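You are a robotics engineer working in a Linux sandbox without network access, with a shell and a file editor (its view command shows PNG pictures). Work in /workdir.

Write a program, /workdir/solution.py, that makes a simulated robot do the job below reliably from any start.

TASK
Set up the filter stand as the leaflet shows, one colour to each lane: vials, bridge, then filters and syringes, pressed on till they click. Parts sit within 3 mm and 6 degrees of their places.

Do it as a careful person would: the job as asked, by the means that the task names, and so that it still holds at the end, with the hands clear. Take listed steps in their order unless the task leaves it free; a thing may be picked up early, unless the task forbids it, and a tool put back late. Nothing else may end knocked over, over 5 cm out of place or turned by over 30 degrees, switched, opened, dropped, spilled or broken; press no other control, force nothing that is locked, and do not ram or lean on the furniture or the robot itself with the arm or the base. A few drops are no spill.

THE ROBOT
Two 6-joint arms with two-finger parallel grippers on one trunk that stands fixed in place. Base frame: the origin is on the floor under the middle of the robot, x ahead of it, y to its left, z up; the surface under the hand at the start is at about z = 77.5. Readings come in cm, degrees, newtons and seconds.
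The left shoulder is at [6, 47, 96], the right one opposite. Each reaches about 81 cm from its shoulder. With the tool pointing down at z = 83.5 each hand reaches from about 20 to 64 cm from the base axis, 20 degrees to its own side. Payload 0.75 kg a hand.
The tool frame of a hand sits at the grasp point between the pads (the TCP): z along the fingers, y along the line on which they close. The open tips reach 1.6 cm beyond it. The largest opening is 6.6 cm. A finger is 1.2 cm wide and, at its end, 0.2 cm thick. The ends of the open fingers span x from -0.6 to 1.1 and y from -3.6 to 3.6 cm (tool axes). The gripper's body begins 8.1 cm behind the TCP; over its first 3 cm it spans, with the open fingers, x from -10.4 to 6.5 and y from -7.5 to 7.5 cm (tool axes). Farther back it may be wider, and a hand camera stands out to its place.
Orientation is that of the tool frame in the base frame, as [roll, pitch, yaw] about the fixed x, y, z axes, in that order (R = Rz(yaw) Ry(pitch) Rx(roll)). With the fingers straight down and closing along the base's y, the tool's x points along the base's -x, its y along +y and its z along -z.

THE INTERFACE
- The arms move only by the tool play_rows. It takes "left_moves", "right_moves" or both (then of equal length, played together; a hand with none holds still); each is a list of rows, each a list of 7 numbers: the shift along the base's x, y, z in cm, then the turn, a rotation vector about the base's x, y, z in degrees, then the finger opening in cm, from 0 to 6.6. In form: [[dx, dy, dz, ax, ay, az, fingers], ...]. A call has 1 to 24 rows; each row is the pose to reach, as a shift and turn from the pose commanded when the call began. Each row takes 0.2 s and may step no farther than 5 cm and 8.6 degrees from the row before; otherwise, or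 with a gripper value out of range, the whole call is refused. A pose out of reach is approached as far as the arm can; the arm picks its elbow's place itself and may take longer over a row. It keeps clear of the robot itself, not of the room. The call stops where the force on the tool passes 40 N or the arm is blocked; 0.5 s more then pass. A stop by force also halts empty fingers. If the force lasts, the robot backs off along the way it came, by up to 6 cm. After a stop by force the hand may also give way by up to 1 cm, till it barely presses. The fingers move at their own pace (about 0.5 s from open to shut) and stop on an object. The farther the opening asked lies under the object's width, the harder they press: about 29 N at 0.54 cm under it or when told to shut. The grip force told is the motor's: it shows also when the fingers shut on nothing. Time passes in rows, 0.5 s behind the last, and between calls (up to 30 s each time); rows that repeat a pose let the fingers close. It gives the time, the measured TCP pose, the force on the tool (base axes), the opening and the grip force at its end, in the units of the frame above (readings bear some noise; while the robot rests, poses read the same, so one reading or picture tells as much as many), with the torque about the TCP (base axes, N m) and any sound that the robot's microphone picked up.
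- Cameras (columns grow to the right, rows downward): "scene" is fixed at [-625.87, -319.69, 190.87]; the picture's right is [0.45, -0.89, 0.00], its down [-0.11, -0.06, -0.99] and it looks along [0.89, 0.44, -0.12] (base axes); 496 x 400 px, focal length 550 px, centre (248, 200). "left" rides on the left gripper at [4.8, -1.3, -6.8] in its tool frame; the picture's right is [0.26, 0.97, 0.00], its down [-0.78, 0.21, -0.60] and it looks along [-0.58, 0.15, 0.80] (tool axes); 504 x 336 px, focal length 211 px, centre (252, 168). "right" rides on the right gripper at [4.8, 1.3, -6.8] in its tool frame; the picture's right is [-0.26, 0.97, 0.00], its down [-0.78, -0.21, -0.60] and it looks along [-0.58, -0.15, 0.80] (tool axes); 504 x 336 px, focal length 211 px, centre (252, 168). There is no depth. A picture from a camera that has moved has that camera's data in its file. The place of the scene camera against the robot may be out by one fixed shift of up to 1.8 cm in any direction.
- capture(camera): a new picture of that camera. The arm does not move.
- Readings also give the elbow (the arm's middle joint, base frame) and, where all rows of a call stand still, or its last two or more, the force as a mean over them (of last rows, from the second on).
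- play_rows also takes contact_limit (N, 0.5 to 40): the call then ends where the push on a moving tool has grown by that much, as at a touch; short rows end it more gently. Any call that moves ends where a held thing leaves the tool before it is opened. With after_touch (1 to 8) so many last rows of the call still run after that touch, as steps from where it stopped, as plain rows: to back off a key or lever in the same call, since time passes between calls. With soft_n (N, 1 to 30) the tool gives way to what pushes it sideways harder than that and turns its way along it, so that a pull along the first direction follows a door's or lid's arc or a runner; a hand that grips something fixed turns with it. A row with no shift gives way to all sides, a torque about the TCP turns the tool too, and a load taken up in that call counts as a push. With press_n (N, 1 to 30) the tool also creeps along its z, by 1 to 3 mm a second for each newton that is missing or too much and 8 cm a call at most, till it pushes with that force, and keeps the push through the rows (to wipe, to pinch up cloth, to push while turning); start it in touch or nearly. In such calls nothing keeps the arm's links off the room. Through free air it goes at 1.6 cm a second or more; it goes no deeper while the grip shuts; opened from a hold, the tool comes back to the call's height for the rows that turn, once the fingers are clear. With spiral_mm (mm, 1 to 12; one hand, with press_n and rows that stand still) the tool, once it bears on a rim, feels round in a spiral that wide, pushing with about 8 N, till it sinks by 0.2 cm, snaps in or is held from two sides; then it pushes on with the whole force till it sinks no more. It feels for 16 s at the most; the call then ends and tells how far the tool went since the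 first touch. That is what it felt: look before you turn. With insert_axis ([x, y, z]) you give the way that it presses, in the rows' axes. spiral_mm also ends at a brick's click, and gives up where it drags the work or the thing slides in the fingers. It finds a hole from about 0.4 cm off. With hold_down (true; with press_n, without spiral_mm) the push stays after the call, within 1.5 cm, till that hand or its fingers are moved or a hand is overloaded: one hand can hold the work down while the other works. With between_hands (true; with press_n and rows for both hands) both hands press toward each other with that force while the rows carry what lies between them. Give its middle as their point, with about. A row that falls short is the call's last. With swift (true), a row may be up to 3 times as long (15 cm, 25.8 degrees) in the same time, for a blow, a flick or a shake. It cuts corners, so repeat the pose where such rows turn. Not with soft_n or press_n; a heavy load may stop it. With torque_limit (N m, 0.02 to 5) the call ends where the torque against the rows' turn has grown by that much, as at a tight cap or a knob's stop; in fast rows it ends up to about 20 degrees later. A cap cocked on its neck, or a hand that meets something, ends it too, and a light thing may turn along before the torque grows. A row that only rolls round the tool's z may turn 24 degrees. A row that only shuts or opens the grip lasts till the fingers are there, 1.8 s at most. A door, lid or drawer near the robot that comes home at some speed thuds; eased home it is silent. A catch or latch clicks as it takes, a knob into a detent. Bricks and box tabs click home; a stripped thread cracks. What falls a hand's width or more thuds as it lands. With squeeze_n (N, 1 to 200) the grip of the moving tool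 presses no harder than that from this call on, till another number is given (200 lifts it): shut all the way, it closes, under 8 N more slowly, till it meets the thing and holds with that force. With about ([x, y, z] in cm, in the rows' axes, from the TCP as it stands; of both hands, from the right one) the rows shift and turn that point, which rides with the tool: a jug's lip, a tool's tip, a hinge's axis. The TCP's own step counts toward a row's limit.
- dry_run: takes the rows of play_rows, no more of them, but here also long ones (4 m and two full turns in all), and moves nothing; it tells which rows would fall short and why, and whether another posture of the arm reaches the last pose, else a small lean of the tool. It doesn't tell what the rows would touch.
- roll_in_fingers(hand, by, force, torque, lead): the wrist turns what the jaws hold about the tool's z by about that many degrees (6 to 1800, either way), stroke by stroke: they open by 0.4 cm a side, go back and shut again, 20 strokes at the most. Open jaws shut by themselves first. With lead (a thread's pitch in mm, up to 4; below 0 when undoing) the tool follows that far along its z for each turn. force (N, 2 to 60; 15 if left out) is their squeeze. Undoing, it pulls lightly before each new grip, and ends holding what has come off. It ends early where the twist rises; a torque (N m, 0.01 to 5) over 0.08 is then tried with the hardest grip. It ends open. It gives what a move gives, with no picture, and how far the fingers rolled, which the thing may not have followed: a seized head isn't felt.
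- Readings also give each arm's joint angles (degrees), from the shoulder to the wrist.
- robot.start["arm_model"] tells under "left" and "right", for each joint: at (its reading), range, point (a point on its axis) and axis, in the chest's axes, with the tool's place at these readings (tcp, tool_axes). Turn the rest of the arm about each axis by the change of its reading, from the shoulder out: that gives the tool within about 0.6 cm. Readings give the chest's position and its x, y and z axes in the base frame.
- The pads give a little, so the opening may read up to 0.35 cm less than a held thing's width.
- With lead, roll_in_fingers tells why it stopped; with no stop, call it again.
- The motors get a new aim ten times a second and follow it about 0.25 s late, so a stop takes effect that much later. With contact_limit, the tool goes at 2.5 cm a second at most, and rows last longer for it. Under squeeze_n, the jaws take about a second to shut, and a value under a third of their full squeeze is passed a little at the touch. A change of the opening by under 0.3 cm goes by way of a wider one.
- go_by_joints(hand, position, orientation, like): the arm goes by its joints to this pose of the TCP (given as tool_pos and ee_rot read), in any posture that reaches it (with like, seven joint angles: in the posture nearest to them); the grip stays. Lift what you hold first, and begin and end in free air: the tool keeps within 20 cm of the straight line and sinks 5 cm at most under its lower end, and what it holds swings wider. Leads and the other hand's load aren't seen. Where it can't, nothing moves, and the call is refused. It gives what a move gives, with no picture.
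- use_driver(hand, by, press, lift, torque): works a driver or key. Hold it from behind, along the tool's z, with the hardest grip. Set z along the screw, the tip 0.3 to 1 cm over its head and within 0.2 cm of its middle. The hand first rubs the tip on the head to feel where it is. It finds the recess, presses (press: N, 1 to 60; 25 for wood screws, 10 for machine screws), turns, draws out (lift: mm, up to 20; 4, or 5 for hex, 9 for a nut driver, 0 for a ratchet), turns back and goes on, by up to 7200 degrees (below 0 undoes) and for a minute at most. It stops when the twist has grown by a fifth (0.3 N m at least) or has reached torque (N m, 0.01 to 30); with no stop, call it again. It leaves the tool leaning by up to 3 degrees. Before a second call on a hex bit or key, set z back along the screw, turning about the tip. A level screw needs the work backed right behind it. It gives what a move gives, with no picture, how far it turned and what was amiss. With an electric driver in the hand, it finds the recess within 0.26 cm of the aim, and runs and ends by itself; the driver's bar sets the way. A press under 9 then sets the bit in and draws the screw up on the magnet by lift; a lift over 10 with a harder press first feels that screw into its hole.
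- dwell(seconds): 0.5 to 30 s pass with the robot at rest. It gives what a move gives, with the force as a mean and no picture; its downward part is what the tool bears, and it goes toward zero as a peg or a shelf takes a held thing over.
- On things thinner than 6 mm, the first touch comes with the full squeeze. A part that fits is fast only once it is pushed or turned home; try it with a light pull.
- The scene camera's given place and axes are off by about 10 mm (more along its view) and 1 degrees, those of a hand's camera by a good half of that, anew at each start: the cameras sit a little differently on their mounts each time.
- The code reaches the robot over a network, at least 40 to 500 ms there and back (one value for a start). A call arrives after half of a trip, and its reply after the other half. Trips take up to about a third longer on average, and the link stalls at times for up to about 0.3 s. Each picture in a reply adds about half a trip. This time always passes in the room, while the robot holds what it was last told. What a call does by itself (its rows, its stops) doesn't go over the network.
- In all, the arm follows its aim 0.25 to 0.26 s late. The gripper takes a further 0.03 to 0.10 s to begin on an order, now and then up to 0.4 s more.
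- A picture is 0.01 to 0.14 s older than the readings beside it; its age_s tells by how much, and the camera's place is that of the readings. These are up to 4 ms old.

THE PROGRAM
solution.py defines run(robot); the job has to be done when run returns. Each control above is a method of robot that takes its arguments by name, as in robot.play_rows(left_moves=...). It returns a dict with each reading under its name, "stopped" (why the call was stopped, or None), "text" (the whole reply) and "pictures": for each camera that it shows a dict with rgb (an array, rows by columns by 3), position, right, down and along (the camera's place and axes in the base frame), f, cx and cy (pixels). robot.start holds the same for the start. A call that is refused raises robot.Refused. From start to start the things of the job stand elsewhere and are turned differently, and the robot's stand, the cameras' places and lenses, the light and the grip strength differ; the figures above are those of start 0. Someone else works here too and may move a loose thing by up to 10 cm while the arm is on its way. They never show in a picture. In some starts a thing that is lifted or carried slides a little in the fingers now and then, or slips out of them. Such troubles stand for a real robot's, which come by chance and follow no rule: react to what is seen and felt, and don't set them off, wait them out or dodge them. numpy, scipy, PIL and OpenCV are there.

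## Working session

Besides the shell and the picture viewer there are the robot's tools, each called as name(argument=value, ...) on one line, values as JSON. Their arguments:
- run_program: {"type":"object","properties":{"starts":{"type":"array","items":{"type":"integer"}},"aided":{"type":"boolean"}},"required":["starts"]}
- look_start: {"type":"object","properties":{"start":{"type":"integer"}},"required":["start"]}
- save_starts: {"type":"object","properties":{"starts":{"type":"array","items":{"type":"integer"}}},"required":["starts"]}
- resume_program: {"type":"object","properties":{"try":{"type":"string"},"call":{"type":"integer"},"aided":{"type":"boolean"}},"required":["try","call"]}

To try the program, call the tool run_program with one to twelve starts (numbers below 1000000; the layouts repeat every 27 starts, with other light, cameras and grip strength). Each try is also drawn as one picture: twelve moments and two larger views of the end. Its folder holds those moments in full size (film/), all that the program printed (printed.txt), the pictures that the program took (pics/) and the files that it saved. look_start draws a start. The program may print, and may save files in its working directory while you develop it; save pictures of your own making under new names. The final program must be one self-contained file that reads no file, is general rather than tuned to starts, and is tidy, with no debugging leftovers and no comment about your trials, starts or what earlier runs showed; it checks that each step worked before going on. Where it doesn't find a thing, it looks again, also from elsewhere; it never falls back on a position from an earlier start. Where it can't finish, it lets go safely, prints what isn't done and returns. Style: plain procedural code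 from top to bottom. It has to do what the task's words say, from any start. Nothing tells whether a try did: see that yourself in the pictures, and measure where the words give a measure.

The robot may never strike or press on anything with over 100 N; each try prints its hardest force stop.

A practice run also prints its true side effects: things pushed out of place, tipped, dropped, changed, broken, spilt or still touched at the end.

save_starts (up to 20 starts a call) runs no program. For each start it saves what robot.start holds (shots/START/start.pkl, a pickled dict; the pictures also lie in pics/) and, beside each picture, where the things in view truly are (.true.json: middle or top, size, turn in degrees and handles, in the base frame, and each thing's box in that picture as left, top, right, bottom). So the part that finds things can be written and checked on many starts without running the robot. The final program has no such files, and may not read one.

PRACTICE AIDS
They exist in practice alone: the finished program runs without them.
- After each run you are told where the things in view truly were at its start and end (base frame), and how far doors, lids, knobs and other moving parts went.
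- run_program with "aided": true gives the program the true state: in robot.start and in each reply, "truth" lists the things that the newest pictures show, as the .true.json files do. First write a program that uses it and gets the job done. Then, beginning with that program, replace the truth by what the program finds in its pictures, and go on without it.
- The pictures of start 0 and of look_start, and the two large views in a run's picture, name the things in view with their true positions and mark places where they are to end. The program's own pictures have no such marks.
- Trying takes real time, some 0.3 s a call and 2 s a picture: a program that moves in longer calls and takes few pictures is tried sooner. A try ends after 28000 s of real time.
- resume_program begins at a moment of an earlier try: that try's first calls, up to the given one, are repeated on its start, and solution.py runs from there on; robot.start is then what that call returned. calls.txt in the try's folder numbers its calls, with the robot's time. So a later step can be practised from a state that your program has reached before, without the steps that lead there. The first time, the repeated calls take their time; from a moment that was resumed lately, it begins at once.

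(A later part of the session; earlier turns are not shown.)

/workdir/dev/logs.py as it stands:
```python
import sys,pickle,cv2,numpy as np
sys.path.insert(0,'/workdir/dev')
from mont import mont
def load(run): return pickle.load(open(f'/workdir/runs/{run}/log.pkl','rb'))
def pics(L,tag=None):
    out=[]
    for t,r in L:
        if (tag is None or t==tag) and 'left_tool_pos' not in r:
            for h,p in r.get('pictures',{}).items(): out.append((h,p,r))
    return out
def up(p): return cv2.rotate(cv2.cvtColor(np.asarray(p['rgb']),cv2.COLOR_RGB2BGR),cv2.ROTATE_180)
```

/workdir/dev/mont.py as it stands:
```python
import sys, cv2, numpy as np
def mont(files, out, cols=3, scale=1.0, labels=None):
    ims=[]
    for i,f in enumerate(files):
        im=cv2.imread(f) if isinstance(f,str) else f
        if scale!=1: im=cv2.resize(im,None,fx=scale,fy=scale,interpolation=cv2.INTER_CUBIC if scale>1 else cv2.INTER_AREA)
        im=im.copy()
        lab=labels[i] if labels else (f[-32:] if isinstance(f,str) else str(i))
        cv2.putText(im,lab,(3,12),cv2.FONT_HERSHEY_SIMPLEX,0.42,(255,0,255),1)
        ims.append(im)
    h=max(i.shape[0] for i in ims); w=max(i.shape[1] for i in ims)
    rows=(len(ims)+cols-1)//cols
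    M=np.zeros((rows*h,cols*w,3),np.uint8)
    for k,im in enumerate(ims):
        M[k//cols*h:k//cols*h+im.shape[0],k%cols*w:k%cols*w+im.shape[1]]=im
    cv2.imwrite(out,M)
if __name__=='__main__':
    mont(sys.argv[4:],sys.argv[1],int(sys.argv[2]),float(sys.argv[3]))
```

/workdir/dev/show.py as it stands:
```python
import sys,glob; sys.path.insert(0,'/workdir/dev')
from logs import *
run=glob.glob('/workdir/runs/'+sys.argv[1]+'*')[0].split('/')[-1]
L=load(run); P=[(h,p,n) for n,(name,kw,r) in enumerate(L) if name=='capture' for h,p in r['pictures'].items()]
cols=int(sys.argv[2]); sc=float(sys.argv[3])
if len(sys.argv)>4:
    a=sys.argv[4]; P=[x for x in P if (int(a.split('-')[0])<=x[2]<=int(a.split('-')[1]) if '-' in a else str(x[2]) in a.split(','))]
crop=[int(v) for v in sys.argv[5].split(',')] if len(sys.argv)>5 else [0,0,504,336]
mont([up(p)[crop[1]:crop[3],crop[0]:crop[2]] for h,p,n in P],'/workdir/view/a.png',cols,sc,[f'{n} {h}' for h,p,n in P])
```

run_program(starts=[27,29,31,34,35,38,39,40,45,49,51,52], aided=true)

```text
start 27: the program ran to its end; ended at 45 s after 32 calls; force stops 0; side effects: none; picture: runs/023_start27/film.png
truly, at the start (base frame, cm): filter stand middle [59.4, 15.6, 82.5], turned 9.0 degrees; port bridge middle [27.5, 21.3, 79.3], turned 100.0 degrees; collecting vial middle [28.6, 42.9, 80.3], turned 114.0 degrees; collecting vial middle [36.0, 28.6, 80.3], turned -139.0 degrees; collecting vial middle [50.9, 30.3, 80.3], turned -89.0 degrees; collecting vial middle [31.6, 52.0, 80.3], turned -123.0 degrees; disc filter middle [32.7, -4.7, 79.9], turned -69.0 degrees; sample syringe middle [47.1, -16.1, 84.4], turned -112.0 degrees; disc filter middle [36.3, -14.4, 79.9], turned -69.0 degrees;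 sample syringe middle [49.1, -11.3, 84.4], turned -112.0 degrees; disc filter middle [30.9, 0.2, 79.9], turned -69.0 degrees; sample syringe middle [52.9, -1.6, 84.4], turned -112.0 degrees; disc filter middle [34.5, -9.5, 79.9], turned -69.0 degrees; sample syringe middle [51.0, -6.5, 84.4], turned -112.0 degrees; filter block middle [33.6, -7.1, 78.5], turned -69.0 degrees; syringe block middle [50.0, -8.9, 79.9], turned -112.0 degrees
truly, at the end (base frame, cm): filter stand middle [59.4, 15.6, 82.5], turned 9.0 degrees; port bridge middle [27.5, 21.3, 79.3], turned 100.0 degrees; collecting vial middle [28.6, 42.9, 80.3], turned 114.0 degrees; collecting vial middle [36.0, 28.6, 80.3], turned -139.0 degrees; collecting vial middle [50.9, 30.3, 80.3], turned -89.0 degrees; collecting vial middle [31.6, 52.0, 80.3], turned -123.0 degrees; disc filter middle [32.7, -4.7, 79.9], turned -69.0 degrees; sample syringe middle [47.1, -16.1, 84.4], turned -112.0 degrees; disc filter middle [36.3, -14.4, 79.9], turned -69.0 degrees; sample syringe middle [49.1, -11.3, 84.4], turned -112.0 degrees; disc filter middle [30.9, 0.2, 79.9], turned -69.0 degrees; sample syringe middle [52.9, -1.6, 84.4], turned -112.0 degrees; disc filter middle [34.5, -9.5, 79.9], turned -69.0 degrees; sample syringe middle [51.0, -6.5, 84.4], turned -112.0 degrees; monitor middle [49.4, -41.6, 95.5], turned -102.0 degrees; filter block middle [33.6, -7.1, 78.5], turned -69.0 degrees

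start 29: the program ran to its end; ended at 42 s after 32 calls; force stops 0; side effects: none; picture: runs/023_start29/film.png
truly, at the start (base frame, cm): filter stand middle [57.7, 2.1, 82.5], turned -68.0 degrees; port bridge middle [34.5, 16.3, 79.3], turned 90.0 degrees; collecting vial middle [45.2, 12.2, 80.3], turned 6.0 degrees; collecting vial middle [46.9, 40.3, 80.3], turned -107.0 degrees; collecting vial middle [65.5, 31.7, 80.3], turned 91.0 degrees; collecting vial middle [64.9, 19.7, 80.3], turned 113.0 degrees; disc filter middle [41.0, -26.7, 79.9], turned -108.0 degrees; sample syringe middle [59.4, -36.5, 84.4], turned -73.0 degrees; disc filter middle [37.7, -36.5, 79.9], turned -108.0 degrees; sample syringe middle [57.9, -31.5, 84.4], turned -73.0 degrees; disc filter middle [42.6, -21.7, 79.9], turned -108.0 degrees; sample syringe middle [54.9, -21.6, 84.4], turned -73.0 degrees; disc filter middle [39.4, -31.6, 79.9], turned -108.0 degrees; sample syringe middle [56.4, -26.5, 84.4], turned -73.0 degrees; filter block middle [40.2, -29.1, 78.5], turned -108.0 degrees; syringe block middle [57.2, -29.0, 79.9], turned -73.0 degrees
truly, at the end (base frame, cm): filter stand middle [57.7, 2.1, 82.5], turned -68.0 degrees; port bridge middle [34.5, 16.3, 79.3], turned 90.0 degrees; collecting vial middle [45.2, 12.2, 80.3], turned 6.0 degrees; collecting vial middle [46.9, 40.3, 80.3], turned -107.0 degrees; collecting vial middle [65.5, 31.7, 80.3], turned 91.0 degrees; collecting vial middle [64.9, 19.7, 80.3], turned 113.0 degrees; disc filter middle [41.0, -26.7, 79.9], turned -108.0 degrees; disc filter middle [37.7, -36.5, 79.9], turned -108.0 degrees; sample syringe middle [57.9, -31.5, 84.4], turned -73.0 degrees; disc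 filter middle [42.6, -21.7, 79.9], turned -108.0 degrees; sample syringe middle [54.9, -21.6, 84.4], turned -73.0 degrees; disc filter middle [39.4, -31.6, 79.9], turned -108.0 degrees; sample syringe middle [56.4, -26.5, 84.4], turned -73.0 degrees; filter block middle [40.2, -29.1, 78.5], turned -108.0 degrees; vial tray middle [49.0, 27.0, 78.1], turned -90.0 degrees

start 31: the program ran to its end; ended at 49 s after 32 calls; force stops 0; side effects: none; picture: runs/023_start31/film.png
truly, at the start (base frame, cm): filter stand middle [51.0, 7.9, 82.5], turned 101.0 degrees; port bridge middle [37.7, -0.4, 79.3], turned 92.0 degrees; collecting vial middle [69.6, 35.4, 80.3], turned -106.0 degrees; disc filter middle [45.5, -23.6, 79.9], turned -79.0 degrees; sample syringe middle [64.2, -36.2, 84.4], turned -72.0 degrees; disc filter middle [47.4, -33.8, 79.9], turned -79.0 degrees; sample syringe middle [62.6, -31.2, 84.4], turned -72.0 degrees; disc filter middle [44.5, -18.5, 79.9], turned -79.0 degrees; sample syringe middle [59.4, -21.4, 84.4], turned -72.0 degrees; disc filter middle [46.5, -28.7, 79.9], turned -79.0 degrees; sample syringe middle [61.0, -26.3, 84.4], turned -72.0 degrees; filter block middle [46.0, -26.1, 78.5], turned -79.0 degrees; syringe block middle [61.8, -28.8, 79.9], turned -72.0 degrees; monitor middle [59.4, -61.6, 95.5], turned -102.0 degrees; vial tray middle [54.0, 32.0, 78.1], turned -90.0 degrees
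truly, at the end (base frame, cm): filter stand middle [51.0, 7.9, 82.5], turned 101.0 degrees; port bridge middle [37.7, -0.4, 79.3], turned 92.0 degrees; collecting vial middle [62.5, 33.8, 80.3], turned 161.0 degrees; collecting vial middle [35.6, 19.5, 80.3], turned 23.0 degrees; collecting vial middle [66.5, 20.9, 80.3], turned -91.0 degrees; collecting vial middle [69.6, 35.4, 80.3], turned -106.0 degrees; disc filter middle [45.5, -23.6, 79.9], turned -79.0 degrees; sample syringe middle [64.2, -36.2, 84.4], turned -72.0 degrees; disc filter middle [47.4, -33.8, 79.9], turned -79.0 degrees; sample syringe middle [62.6, -31.2, 84.4], turned -72.0 degrees; disc filter middle [44.5, -18.5, 79.9], turned -79.0 degrees; sample syringe middle [59.4, -21.4, 84.4], turned -72.0 degrees; disc filter middle [46.5, -28.7, 79.9], turned -79.0 degrees; sample syringe middle [61.0, -26.3, 84.4], turned -72.0 degrees; filter block middle [46.0, -26.1, 78.5], turned -79.0 degrees; vial tray middle [54.0, 32.0, 78.1], turned -90.0 degrees

start 34: the program ran to its end; ended at 40 s after 32 calls; force stops 0; side effects: none; picture: runs/023_start34/film.png
truly, at the start (base frame, cm): filter stand middle [55.0, 3.0, 82.5], turned 128.0 degrees; port bridge middle [39.7, -0.4, 79.3], turned -90.0 degrees; collecting vial middle [57.9, 30.6, 80.7], turned -50.0 degrees; collecting vial middle [32.6, 13.0, 80.3], turned -165.0 degrees; collecting vial middle [31.7, 21.6, 80.3], turned -139.0 degrees; disc filter middle [39.3, -27.7, 79.9], turned -72.0 degrees; sample syringe middle [71.7, -35.6, 84.4], turned -64.0 degrees; sample syringe middle [69.4, -30.9, 84.4], turned -64.0 degrees; disc filter middle [37.7, -22.8, 79.9], turned -72.0 degrees; sample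 syringe middle [65.0, -21.5, 84.4], turned -64.0 degrees; disc filter middle [40.9, -32.7, 79.9], turned -72.0 degrees; sample syringe middle [67.2, -26.2, 84.4], turned -64.0 degrees; filter block middle [40.1, -30.2, 78.5], turned -72.0 degrees; vial tray middle [54.3, 27.6, 78.1], turned -109.0 degrees
truly, at the end (base frame, cm): filter stand middle [55.0, 3.0, 82.5], turned 128.0 degrees; port bridge middle [39.7, -0.4, 79.3], turned -90.0 degrees; collecting vial middle [57.9, 30.6, 80.7], turned -50.0 degrees; collecting vial middle [32.6, 13.0, 80.3], turned -165.0 degrees; collecting vial middle [31.7, 21.6, 80.3], turned -139.0 degrees; collecting vial middle [40.1, 32.7, 80.3], turned 46.0 degrees; disc filter middle [39.3, -27.7, 79.9], turned -72.0 degrees; sample syringe middle [71.7, -35.6, 84.4], turned -64.0 degrees; disc filter middle [42.5, -37.6, 79.9], turned -72.0 degrees; sample syringe middle [69.4, -30.9, 84.4], turned -64.0 degrees; disc filter middle [37.7, -22.8, 79.9], turned -72.0 degrees; sample syringe middle [65.0, -21.5, 84.4], turned -64.0 degrees; disc filter middle [40.9, -32.7, 79.9], turned -72.0 degrees; sample syringe middle [67.2, -26.2, 84.4], turned -64.0 degrees; filter block middle [40.1, -30.2, 78.5], turned -72.0 degrees

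start 35: the program ran to its end; ended at 52 s after 32 calls; force stops 0; side effects: none; picture: runs/023_start35/film.png
truly, at the start (base frame, cm): filter stand middle [50.7, -8.7, 82.5], turned -94.0 degrees; port bridge middle [28.9, -12.5, 79.3], turned 108.0 degrees; collecting vial middle [34.1, 11.0, 80.3], turned -168.0 degrees; collecting vial middle [27.1, 6.0, 80.3], turned 54.0 degrees; collecting vial middle [44.7, 13.3, 80.7], turned 164.0 degrees; collecting vial middle [59.7, 10.2, 80.3], turned 177.0 degrees; disc filter middle [42.4, -38.5, 79.9], turned -101.0 degrees; sample syringe middle [61.3, -47.6, 84.4], turned -74.0 degrees; disc filter middle [40.4, -48.7, 79.9], turned -101.0 degrees; sample syringe middle [59.8, -42.6, 84.4], turned -74.0 degrees; disc filter middle [43.5, -33.4, 79.9], turned -101.0 degrees; sample syringe middle [56.9, -32.6, 84.4], turned -74.0 degrees; disc filter middle [41.4, -43.6, 79.9], turned -101.0 degrees; sample syringe middle [58.4, -37.6, 84.4], turned -74.0 degrees; filter block middle [41.9, -41.1, 78.5], turned -101.0 degrees; vial tray middle [44.0, 17.0, 78.1], turned -90.0 degrees
truly, at the end (base frame, cm): filter stand middle [50.7, -8.7, 82.5], turned -94.0 degrees; port bridge middle [28.9, -12.5, 79.3], turned 108.0 degrees; collecting vial middle [34.1, 11.0, 80.3], turned -168.0 degrees; collecting vial middle [27.1, 6.0, 80.3], turned 54.0 degrees; collecting vial middle [44.7, 13.3, 80.7], turned 164.0 degrees; collecting vial middle [59.7, 10.2, 80.3], turned 177.0 degrees; disc filter middle [42.4, -38.5, 79.9], turned -101.0 degrees; disc filter middle [40.4, -48.7, 79.9], turned -101.0 degrees; disc filter middle [43.5, -33.4, 79.9], turned -101.0 degrees;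 sample syringe middle [56.9, -32.6, 84.4], turned -74.0 degrees; disc filter middle [41.4, -43.6, 79.9], turned -101.0 degrees; filter block middle [41.9, -41.1, 78.5], turned -101.0 degrees; vial tray middle [44.0, 17.0, 78.1], turned -90.0 degrees

start 38: the program ran to its end; ended at 55 s after 32 calls; force stops 0; side effects: none; picture: runs/023_start38/film.png
truly, at the start (base frame, cm): filter stand middle [55.3, -6.9, 82.5], turned -10.0 degrees; port bridge middle [31.9, -11.6, 79.3], turned 71.0 degrees; collecting vial middle [50.8, 7.7, 80.3], turned -132.0 degrees; collecting vial middle [61.2, 29.7, 80.3], turned -40.0 degrees; collecting vial middle [36.3, 18.7, 80.3], turned 20.0 degrees; collecting vial middle [45.2, 10.7, 80.3], turned -150.0 degrees; disc filter middle [46.0, -27.1, 79.9], turned -89.0 degrees; sample syringe middle [60.3, -38.2, 84.4], turned -110.0 degrees; disc filter middle [46.1, -37.5, 79.9], turned -89.0 degrees; sample syringe middle [62.0, -33.3, 84.4], turned -110.0 degrees; disc filter middle [45.9, -21.9, 79.9], turned -89.0 degrees; sample syringe middle [65.5, -23.5, 84.4], turned -110.0 degrees; disc filter middle [46.1, -32.3, 79.9], turned -89.0 degrees; sample syringe middle [63.8, -28.4, 84.4], turned -110.0 degrees; filter block middle [46.0, -29.7, 78.5], turned -89.0 degrees; syringe block middle [62.9, -30.8, 79.9], turned -110.0 degrees
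truly, at the end (base frame, cm): filter stand middle [55.3, -6.9, 82.5], turned -10.0 degrees; port bridge middle [31.9, -11.6, 79.3], turned 71.0 degrees; collecting vial middle [50.8, 7.7, 80.3], turned -132.0 degrees; collecting vial middle [61.2, 29.7, 80.3], turned -40.0 degrees; collecting vial middle [36.3, 18.7, 80.3], turned 20.0 degrees; collecting vial middle [45.2, 10.7, 80.3], turned -150.0 degrees; disc filter middle [46.0, -27.1, 79.9], turned -89.0 degrees; sample syringe middle [62.0, -33.3, 84.4], turned -110.0 degrees; disc filter middle [45.9, -21.9, 79.9], turned -89.0 degrees; sample syringe middle [65.5, -23.5, 84.4], turned -110.0 degrees; disc filter middle [46.1, -32.3, 79.9], turned -89.0 degrees; sample syringe middle [63.8, -28.4, 84.4], turned -110.0 degrees; filter block middle [46.0, -29.7, 78.5], turned -89.0 degrees; vial tray middle [49.0, 27.0, 78.1], turned -90.0 degrees

start 39: the simulator could not run this start; take another

start 40: the program ran to its end; ended at 50 s after 32 calls; force stops 0; side effects: none; picture: runs/023_start40/film.png
truly, at the start (base frame, cm): filter stand middle [51.4, 1.8, 82.5], turned 97.0 degrees; port bridge middle [38.2, -12.5, 79.3], turned 79.0 degrees; collecting vial middle [39.7, 12.9, 80.3], turned -41.0 degrees; collecting vial middle [49.6, 31.4, 80.3], turned 148.0 degrees; collecting vial middle [54.8, 18.6, 80.3], turned 82.0 degrees; collecting vial middle [63.2, 33.4, 80.7], turned 64.0 degrees; disc filter middle [49.1, -24.6, 79.9], turned -95.0 degrees; sample syringe middle [61.1, -31.5, 84.4], turned -120.0 degrees; disc filter middle [48.3, -34.9, 79.9], turned -95.0 degrees; sample syringe middle [63.8, -27.0, 84.4], turned -120.0 degrees; disc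 filter middle [49.6, -19.4, 79.9], turned -95.0 degrees; sample syringe middle [69.0, -18.0, 84.4], turned -120.0 degrees; disc filter middle [48.7, -29.8, 79.9], turned -95.0 degrees; sample syringe middle [66.4, -22.5, 84.4], turned -120.0 degrees; filter block middle [48.9, -27.2, 78.5], turned -95.0 degrees; syringe block middle [65.1, -24.8, 79.9], turned -120.0 degrees
truly, at the end (base frame, cm): filter stand middle [51.4, 1.8, 82.5], turned 97.0 degrees; port bridge middle [38.2, -12.5, 79.3], turned 79.0 degrees; collecting vial middle [39.7, 12.9, 80.3], turned -41.0 degrees; collecting vial middle [49.6, 31.4, 80.3], turned 148.0 degrees; collecting vial middle [54.8, 18.6, 80.3], turned 82.0 degrees; collecting vial middle [63.2, 33.4, 80.7], turned 64.0 degrees; disc filter middle [49.1, -24.6, 79.9], turned -95.0 degrees; sample syringe middle [61.1, -31.5, 84.4], turned -120.0 degrees; disc filter middle [48.3, -34.9, 79.9], turned -95.0 degrees; sample syringe middle [63.8, -27.0, 84.4], turned -120.0 degrees; disc filter middle [49.6, -19.4, 79.9], turned -95.0 degrees; sample syringe middle [69.0, -18.0, 84.4], turned -120.0 degrees; disc filter middle [48.7, -29.8, 79.9], turned -95.0 degrees; sample syringe middle [66.4, -22.5, 84.4], turned -120.0 degrees; filter block middle [48.9, -27.2, 78.5], turned -95.0 degrees

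start 45: the program ran to its end; ended at 39 s after 32 calls; force stops 0; side effects: none; picture: runs/023_start45/film.png
truly, at the start (base frame, cm): filter stand middle [43.9, 25.8, 82.5], turned -85.0 degrees; port bridge middle [31.9, 40.4, 79.3], turned -90.0 degrees; collecting vial middle [57.4, 22.6, 80.3], turned -86.0 degrees; collecting vial middle [55.8, 31.2, 80.3], turned 34.0 degrees; collecting vial middle [32.0, 19.5, 80.3], turned -45.0 degrees; collecting vial middle [61.2, 33.5, 80.3], turned -75.0 degrees; disc filter middle [33.4, -5.3, 79.9], turned -73.0 degrees; sample syringe middle [53.2, -11.8, 84.4], turned -70.0 degrees; disc filter middle [36.4, -15.3, 79.9], turned -73.0 degrees; sample syringe middle [51.3, -6.9, 84.4], turned -70.0 degrees; disc filter middle [31.8, -0.3, 79.9], turned -73.0 degrees; sample syringe middle [47.7, 2.8, 84.4], turned -70.0 degrees; disc filter middle [34.9, -10.3, 79.9], turned -73.0 degrees; sample syringe middle [49.5, -2.0, 84.4], turned -70.0 degrees; filter block middle [34.1, -7.8, 78.5], turned -73.0 degrees; syringe block middle [50.4, -4.5, 79.9], turned -70.0 degrees
truly, at the end (base frame, cm): filter stand middle [43.9, 25.8, 82.5], turned -85.0 degrees; port bridge middle [31.9, 40.4, 79.3], turned -90.0 degrees; collecting vial middle [57.4, 22.6, 80.3], turned -86.0 degrees; collecting vial middle [55.8, 31.2, 80.3], turned 34.0 degrees; collecting vial middle [32.0, 19.5, 80.3], turned -45.0 degrees; collecting vial middle [61.2, 33.5, 80.3], turned -75.0 degrees; disc filter middle [33.4, -5.3, 79.9], turned -73.0 degrees; sample syringe middle [53.2, -11.8, 84.4], turned -70.0 degrees; disc filter middle [36.4, -15.3, 79.9], turned -73.0 degrees; sample syringe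 middle [51.3, -6.9, 84.4], turned -70.0 degrees; disc filter middle [31.8, -0.3, 79.9], turned -73.0 degrees; sample syringe middle [47.7, 2.8, 84.4], turned -70.0 degrees; disc filter middle [34.9, -10.3, 79.9], turned -73.0 degrees; sample syringe middle [49.5, -2.0, 84.4], turned -70.0 degrees; monitor middle [49.4, -41.6, 95.5], turned -102.0 degrees; filter block middle [34.1, -7.8, 78.5], turned -73.0 degrees

start 49: the program ran to its end; ended at 39 s after 32 calls; force stops 0; side effects: none; picture: runs/023_start49/film.png
truly, at the start (base frame, cm): filter stand middle [51.5, -2.0, 82.5], turned 164.0 degrees; port bridge middle [30.9, 5.3, 79.3], turned -88.0 degrees; collecting vial middle [58.6, 19.3, 80.3], turned 16.0 degrees; collecting vial middle [31.8, 22.7, 80.3], turned 97.0 degrees; collecting vial middle [60.5, 25.4, 80.3], turned 164.0 degrees; disc filter middle [40.0, -25.1, 79.9], turned -108.0 degrees; sample syringe middle [56.1, -33.9, 84.4], turned -87.0 degrees; disc filter middle [36.8, -35.0, 79.9], turned -108.0 degrees; sample syringe middle [55.8, -28.7, 84.4], turned -87.0 degrees; disc filter middle [41.6, -20.1, 79.9], turned -108.0 degrees; sample syringe middle [55.3, -18.4, 84.4], turned -87.0 degrees; disc filter middle [38.4, -30.0, 79.9], turned -108.0 degrees; sample syringe middle [55.5, -23.6, 84.4], turned -87.0 degrees; filter block middle [39.2, -27.5, 78.5], turned -108.0 degrees; syringe block middle [55.7, -26.1, 79.9], turned -87.0 degrees; vial tray middle [46.5, 26.2, 78.1], turned -97.0 degrees
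truly, at the end (base frame, cm): filter stand middle [51.5, -2.0, 82.5], turned 164.0 degrees; port bridge middle [30.9, 5.3, 79.3], turned -88.0 degrees; collecting vial middle [58.6, 19.3, 80.3], turned 16.0 degrees; collecting vial middle [31.8, 22.7, 80.3], turned 97.0 degrees; collecting vial middle [51.9, 26.2, 80.7], turned 12.0 degrees; collecting vial middle [60.5, 25.4, 80.3], turned 164.0 degrees; disc filter middle [40.0, -25.1, 79.9], turned -108.0 degrees; sample syringe middle [56.1, -33.9, 84.4], turned -87.0 degrees; disc filter middle [36.8, -35.0, 79.9], turned -108.0 degrees; sample syringe middle [55.8, -28.7, 84.4], turned -87.0 degrees; disc filter middle [41.6, -20.1, 79.9], turned -108.0 degrees; sample syringe middle [55.3, -18.4, 84.4], turned -87.0 degrees; disc filter middle [38.4, -30.0, 79.9], turned -108.0 degrees; sample syringe middle [55.5, -23.6, 84.4], turned -87.0 degrees; filter block middle [39.2, -27.5, 78.5], turned -108.0 degrees; vial tray middle [46.5, 26.2, 78.1], turned -97.0 degrees

start 51: the program ran to its end; ended at 47 s after 32 calls; force stops 0; side effects: none; picture: runs/023_start51/film.png
truly, at the start (base frame, cm): filter stand middle [58.9, 21.8, 82.5], turned 87.0 degrees; port bridge middle [41.4, 20.1, 79.3], turned 92.0 degrees; collecting vial middle [30.9, 45.0, 80.3], turned 35.0 degrees; collecting vial middle [33.5, 28.9, 80.3], turned -86.0 degrees; collecting vial middle [51.6, 60.5, 80.3], turned 8.0 degrees; disc filter middle [46.3, -8.3, 79.9], turned -117.0 degrees; sample syringe middle [63.2, -19.2, 84.4], turned -72.0 degrees; disc filter middle [41.6, -17.6, 79.9], turned -117.0 degrees; sample syringe middle [61.5, -14.3, 84.4], turned -72.0 degrees; disc filter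 middle [48.6, -3.7, 79.9], turned -117.0 degrees; sample syringe middle [58.3, -4.4, 84.4], turned -72.0 degrees; disc filter middle [44.0, -13.0, 79.9], turned -117.0 degrees; sample syringe middle [59.9, -9.3, 84.4], turned -72.0 degrees; filter block middle [45.1, -10.6, 78.5], turned -117.0 degrees; vial tray middle [49.0, 47.0, 78.1], turned -90.0 degrees; syringe block middle [60.7, -11.8, 79.9], turned -72.0 degrees
truly, at the end (base frame, cm): filter stand middle [58.9, 21.8, 82.5], turned 87.0 degrees; port bridge middle [41.4, 20.1, 79.3], turned 92.0 degrees; collecting vial middle [30.9, 45.0, 80.3], turned 35.0 degrees; collecting vial middle [33.5, 28.9, 80.3], turned -86.0 degrees; collecting vial middle [51.6, 60.5, 80.3], turned 8.0 degrees; collecting vial middle [61.8, 56.7, 80.3], turned 62.0 degrees; disc filter middle [46.3, -8.3, 79.9], turned -117.0 degrees; sample syringe middle [63.2, -19.2, 84.4], turned -72.0 degrees; disc filter middle [41.6, -17.6, 79.9], turned -117.0 degrees; sample syringe middle [61.5, -14.3, 84.4], turned -72.0 degrees; disc filter middle [48.6, -3.7, 79.9], turned -117.0 degrees; sample syringe middle [58.3, -4.4, 84.4], turned -72.0 degrees; disc filter middle [44.0, -13.0, 79.9], turned -117.0 degrees; sample syringe middle [59.9, -9.3, 84.4], turned -72.0 degrees; monitor middle [54.4, -46.6, 95.5], turned -102.0 degrees; filter block middle [45.1, -10.6, 78.5], turned -117.0 degrees

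start 52: the simulator could not run this start; take another
```

```bash
cd /workdir; python3 dev/show.py 023_start35 4 0.75; cp view/a.png view/b.png; python3 dev/show.py 023_start51 4 0.75
```

```text
(no output)
```

View /workdir/view/b.png

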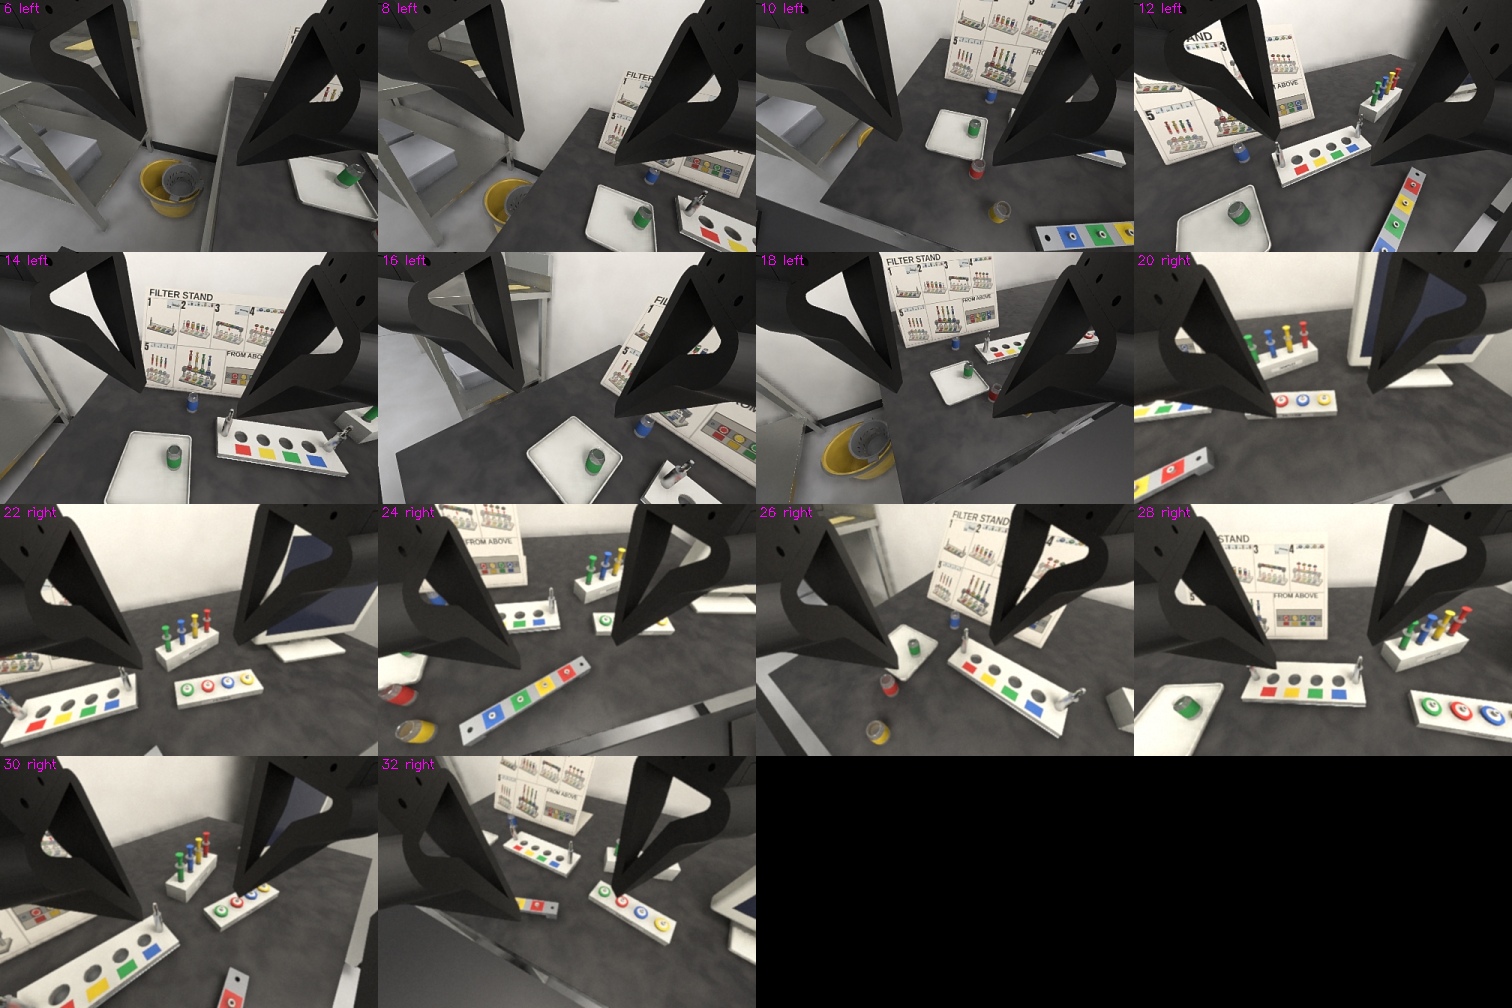

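View /workdir/view/a.png

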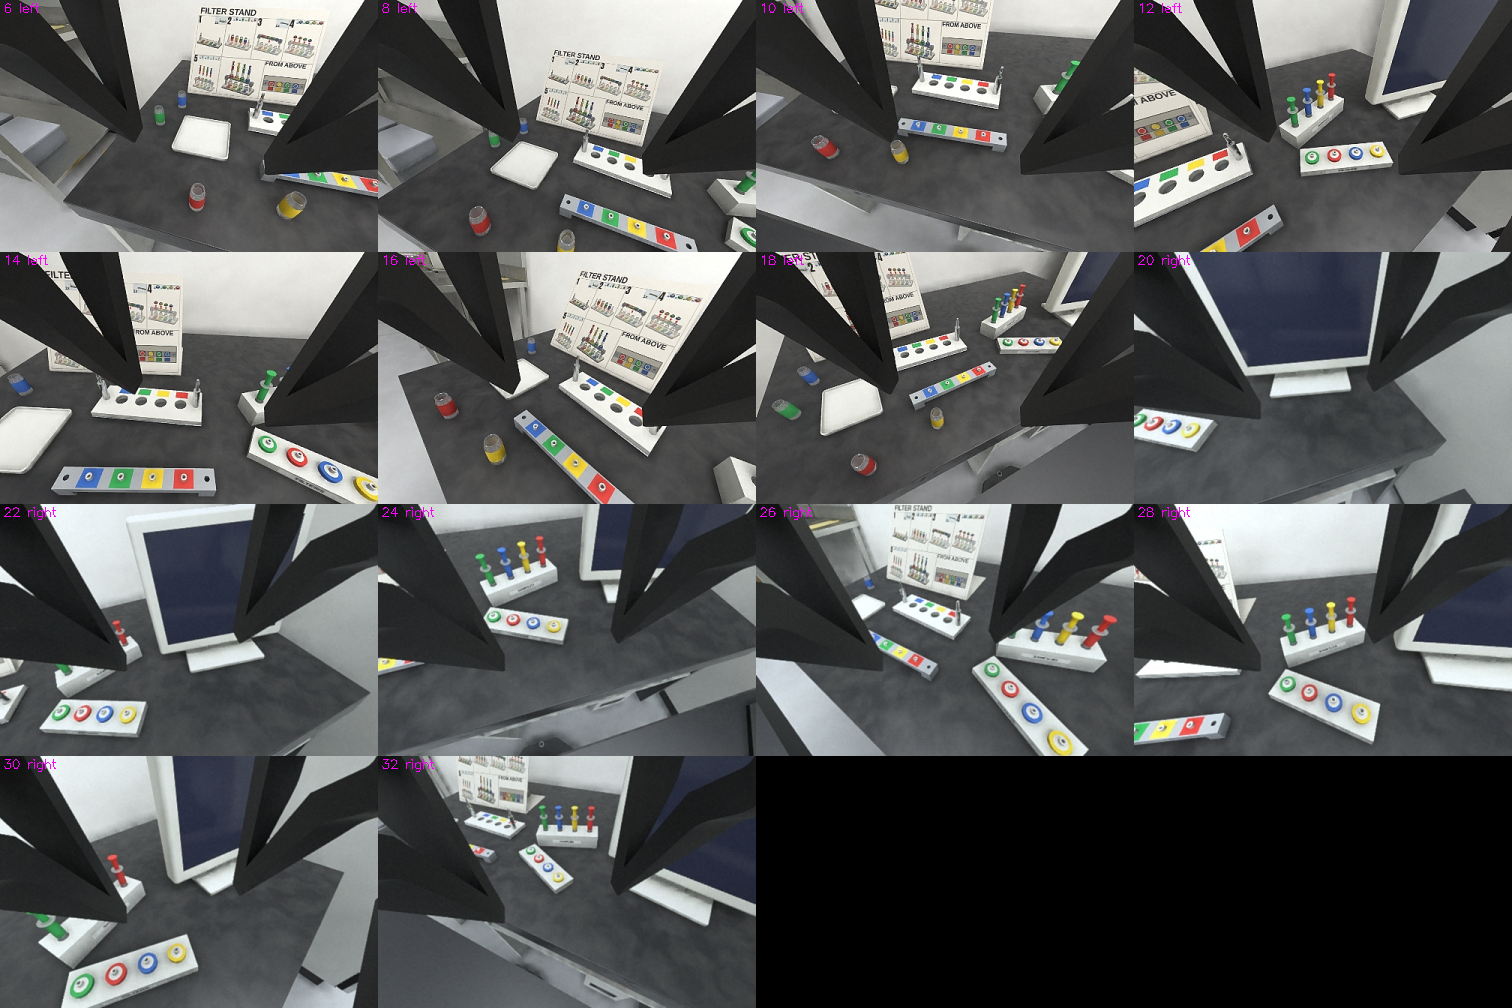

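```bash
cd /workdir; cat > dev/hue.py <<'E'
import sys,glob; sys.path.insert(0,'/workdir/dev')
from logs import *
H=np.zeros((72,10)); 
for run in sorted(glob.glob('/workdir/runs/02[23]_*')):
    try: L=load(run.split('/')[-1])
    except Exception as e: print(run,'none'); continue
    out=[]
    for h in('left','right'):
        P=[r['pictures'][h]['rgb'] for n,kw,r in L if n=='capture' and h in r['pictures']]
        im=np.concatenate(P).astype(np.float32); hsv=cv2.cvtColor(cv2.GaussianBlur(im,(0,0),.7)/255,cv2.COLOR_RGB2HSV).reshape(-1,3)
        m=(hsv[:,1]>.45)&(hsv[:,1]*hsv[:,2]*255>45); hu=hsv[m,0]; hu=np.where(hu>320,hu-360,hu)
        s=''
        for a,b in((-40,25),(25,80),(80,180),(180,260)):
            k=(hu>a)&(hu<b); s+=' %4.0f %4.0f %4.0f s%.2f|'%(*np.percentile(hu[k],[5,50,95]),np.median(hsv[m,1][k]))
        w=im.reshape(-1,3); w=w[w.mean(1)>150]
        print(run[-7:],h[0],s,np.round(np.median(w,0)),np.round(np.percentile(im,30)))
L=load('023_start35'); p=L[6][2]['pictures']['left']; print({k:v for k,v in p.items() if k!='rgb'}); print(L[6][2].keys(), L[5][2].keys()); print(L[0][2]['truth'][0])
E
python3 dev/hue.py
```

```text
start33 l     3    4    8 s0.67|   42   47   52 s0.69|  127  131  132 s0.58|  219  220  222 s0.61| [226. 217. 205.] 56.0
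start33 r     3    4    7 s0.69|   44   47   58 s0.66|  125  129  131 s0.57|  217  219  221 s0.59| [233. 223. 207.] 51.0
start37 l     2    3    4 s0.67|   46   49   55 s0.66|  131  133  135 s0.59|  218  220  222 s0.62| [219. 217. 210.] 57.0
start37 r     2    3    4 s0.67|   46   48   57 s0.65|  131  133  135 s0.58|  218  220  222 s0.61| [210. 207. 201.] 46.0
start27 l     3    4    7 s0.69|   42   46   52 s0.68|  127  130  132 s0.57|  218  220  222 s0.59| [223. 211. 196.] 52.0
start27 r     3    4    5 s0.67|   46   50   59 s0.62|  129  131  133 s0.57|  218  219  221 s0.59| [225. 220. 208.] 51.0
start29 l     2    3    5 s0.67|   44   46   54 s0.68|  130  133  135 s0.58|  218  219  221 s0.61| [216. 215. 206.] 58.0
start29 r     4    5    7 s0.64|   48   53   60 s0.61|  127  130  133 s0.57|  216  217  219 s0.57| [226. 224. 208.] 60.0
start31 l     2    3    6 s0.65|   41   44   52 s0.69|  129  132  133 s0.55|  219  220  223 s0.58| [201. 195. 186.] 53.0
start31 r     1    2    3 s0.64|   50   52   56 s0.66|  135  136  138 s0.58|  218  220  221 s0.62| [202. 207. 206.] 53.0
start34 l     5    5   12 s0.70|   37   44   49 s0.71|  122  126  128 s0.57|  217  218  219 s0.58| [204. 196. 173.] 49.0
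start34 r     4    6   11 s0.67|   44   48   50 s0.70|  122  127  129 s0.58|  217  218  219 s0.58| [198. 190. 170.] 37.0
start35 l     2    3    7 s0.66|   42   44   51 s0.70|  130  132  134 s0.58|  219  220  222 s0.61| [206. 201. 194.] 49.0
start35 r     3    4    7 s0.64|   44   48   56 s0.64|  126  129  131 s0.56|  218  219  222 s0.57| [232. 225. 210.] 58.0
start38 l     2    3    7 s0.66|   43   45   52 s0.71|  130  132  134 s0.57|  218  220  221 s0.60| [215. 212. 200.] 56.0
start38 r     1    2    3 s0.66|   49   52   57 s0.67|  134  135  137 s0.58|  218  220  221 s0.61| [206. 209. 204.] 51.0
start40 l     1    2    4 s0.67|   44   46   52 s0.71|  132  134  136 s0.58|  219  220  222 s0.61| [197. 194. 187.] 51.0
start40 r    -0    1    2 s0.65|   48   51   55 s0.68|  135  137  138 s0.58|  219  220  222 s0.63| [195. 195. 194.] 44.0
start45 l     2    3    5 s0.67|   48   51   57 s0.70|  133  135  136 s0.62|  216  218  219 s0.64| [219. 222. 212.] 54.0
start45 r     1    2    3 s0.61|   50   52   60 s0.63|  136  137  139 s0.58|  216  219  220 s0.63| [209. 215. 212.] 50.0
start49 l     3    5   11 s0.69|   37   40   55 s0.71|  120  125  127 s0.54|  219  220  223 s0.55| [212. 191. 174.] 50.0
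start49 r     3    4    6 s0.68|   44   48   51 s0.69|  126  130  132 s0.57|  218  220  222 s0.58| [199. 190. 178.] 45.0
start51 l     2    3    4 s0.68|   46   50   54 s0.70|  132  134  135 s0.60|  218  219  221 s0.63| [223. 221. 213.] 58.0
start51 r     1    2    3 s0.61|   51   54   61 s0.60|  135  136  138 s0.57|  218  220  221 s0.59| [207. 214. 212.] 53.0
{'position': array([ 16.86,  42.64, 109.6 ]), 'right': array([-0.252 ,  0.9664, -0.0502]), 'down': array([0.6378, 0.2049, 0.7424]), 'along': array([ 0.7278,  0.1551, -0.6681]), 'f': 211.1, 'cx': 252.0, 'cy': 168.0, 'age_s': 0.063}
dict_keys(['stopped', 'text', 'taken', 'truth', 'pictures']) dict_keys(['stopped', 'text', 'time_s', 'left_tool_pos', 'left_ee_rot', 'left_wrist_force', 'left_mean force', 'left_wrist_torque', 'left_opening', 'left_finger_force', 'left_joint angles', 'left_elbow', 'right_tool_pos', 'right_ee_rot', 'right_wrist_force', 'right_mean force', 'right_wrist_torque', 'right_opening', 'right_finger_force', 'right_joint angles', 'right_elbow', "left joints allow a turn about the tool's z of", 'chest position', 'chest axes', 'truth', 'pictures'])
{'name': 'filter stand', 'centre': [50.7, -8.7, 82.5], 'size': [26.0, 10.0, 10.1], 'yaw': -94.0, 'tilt': 0, 'foot_top_z': [77.5, 87.6]}
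```

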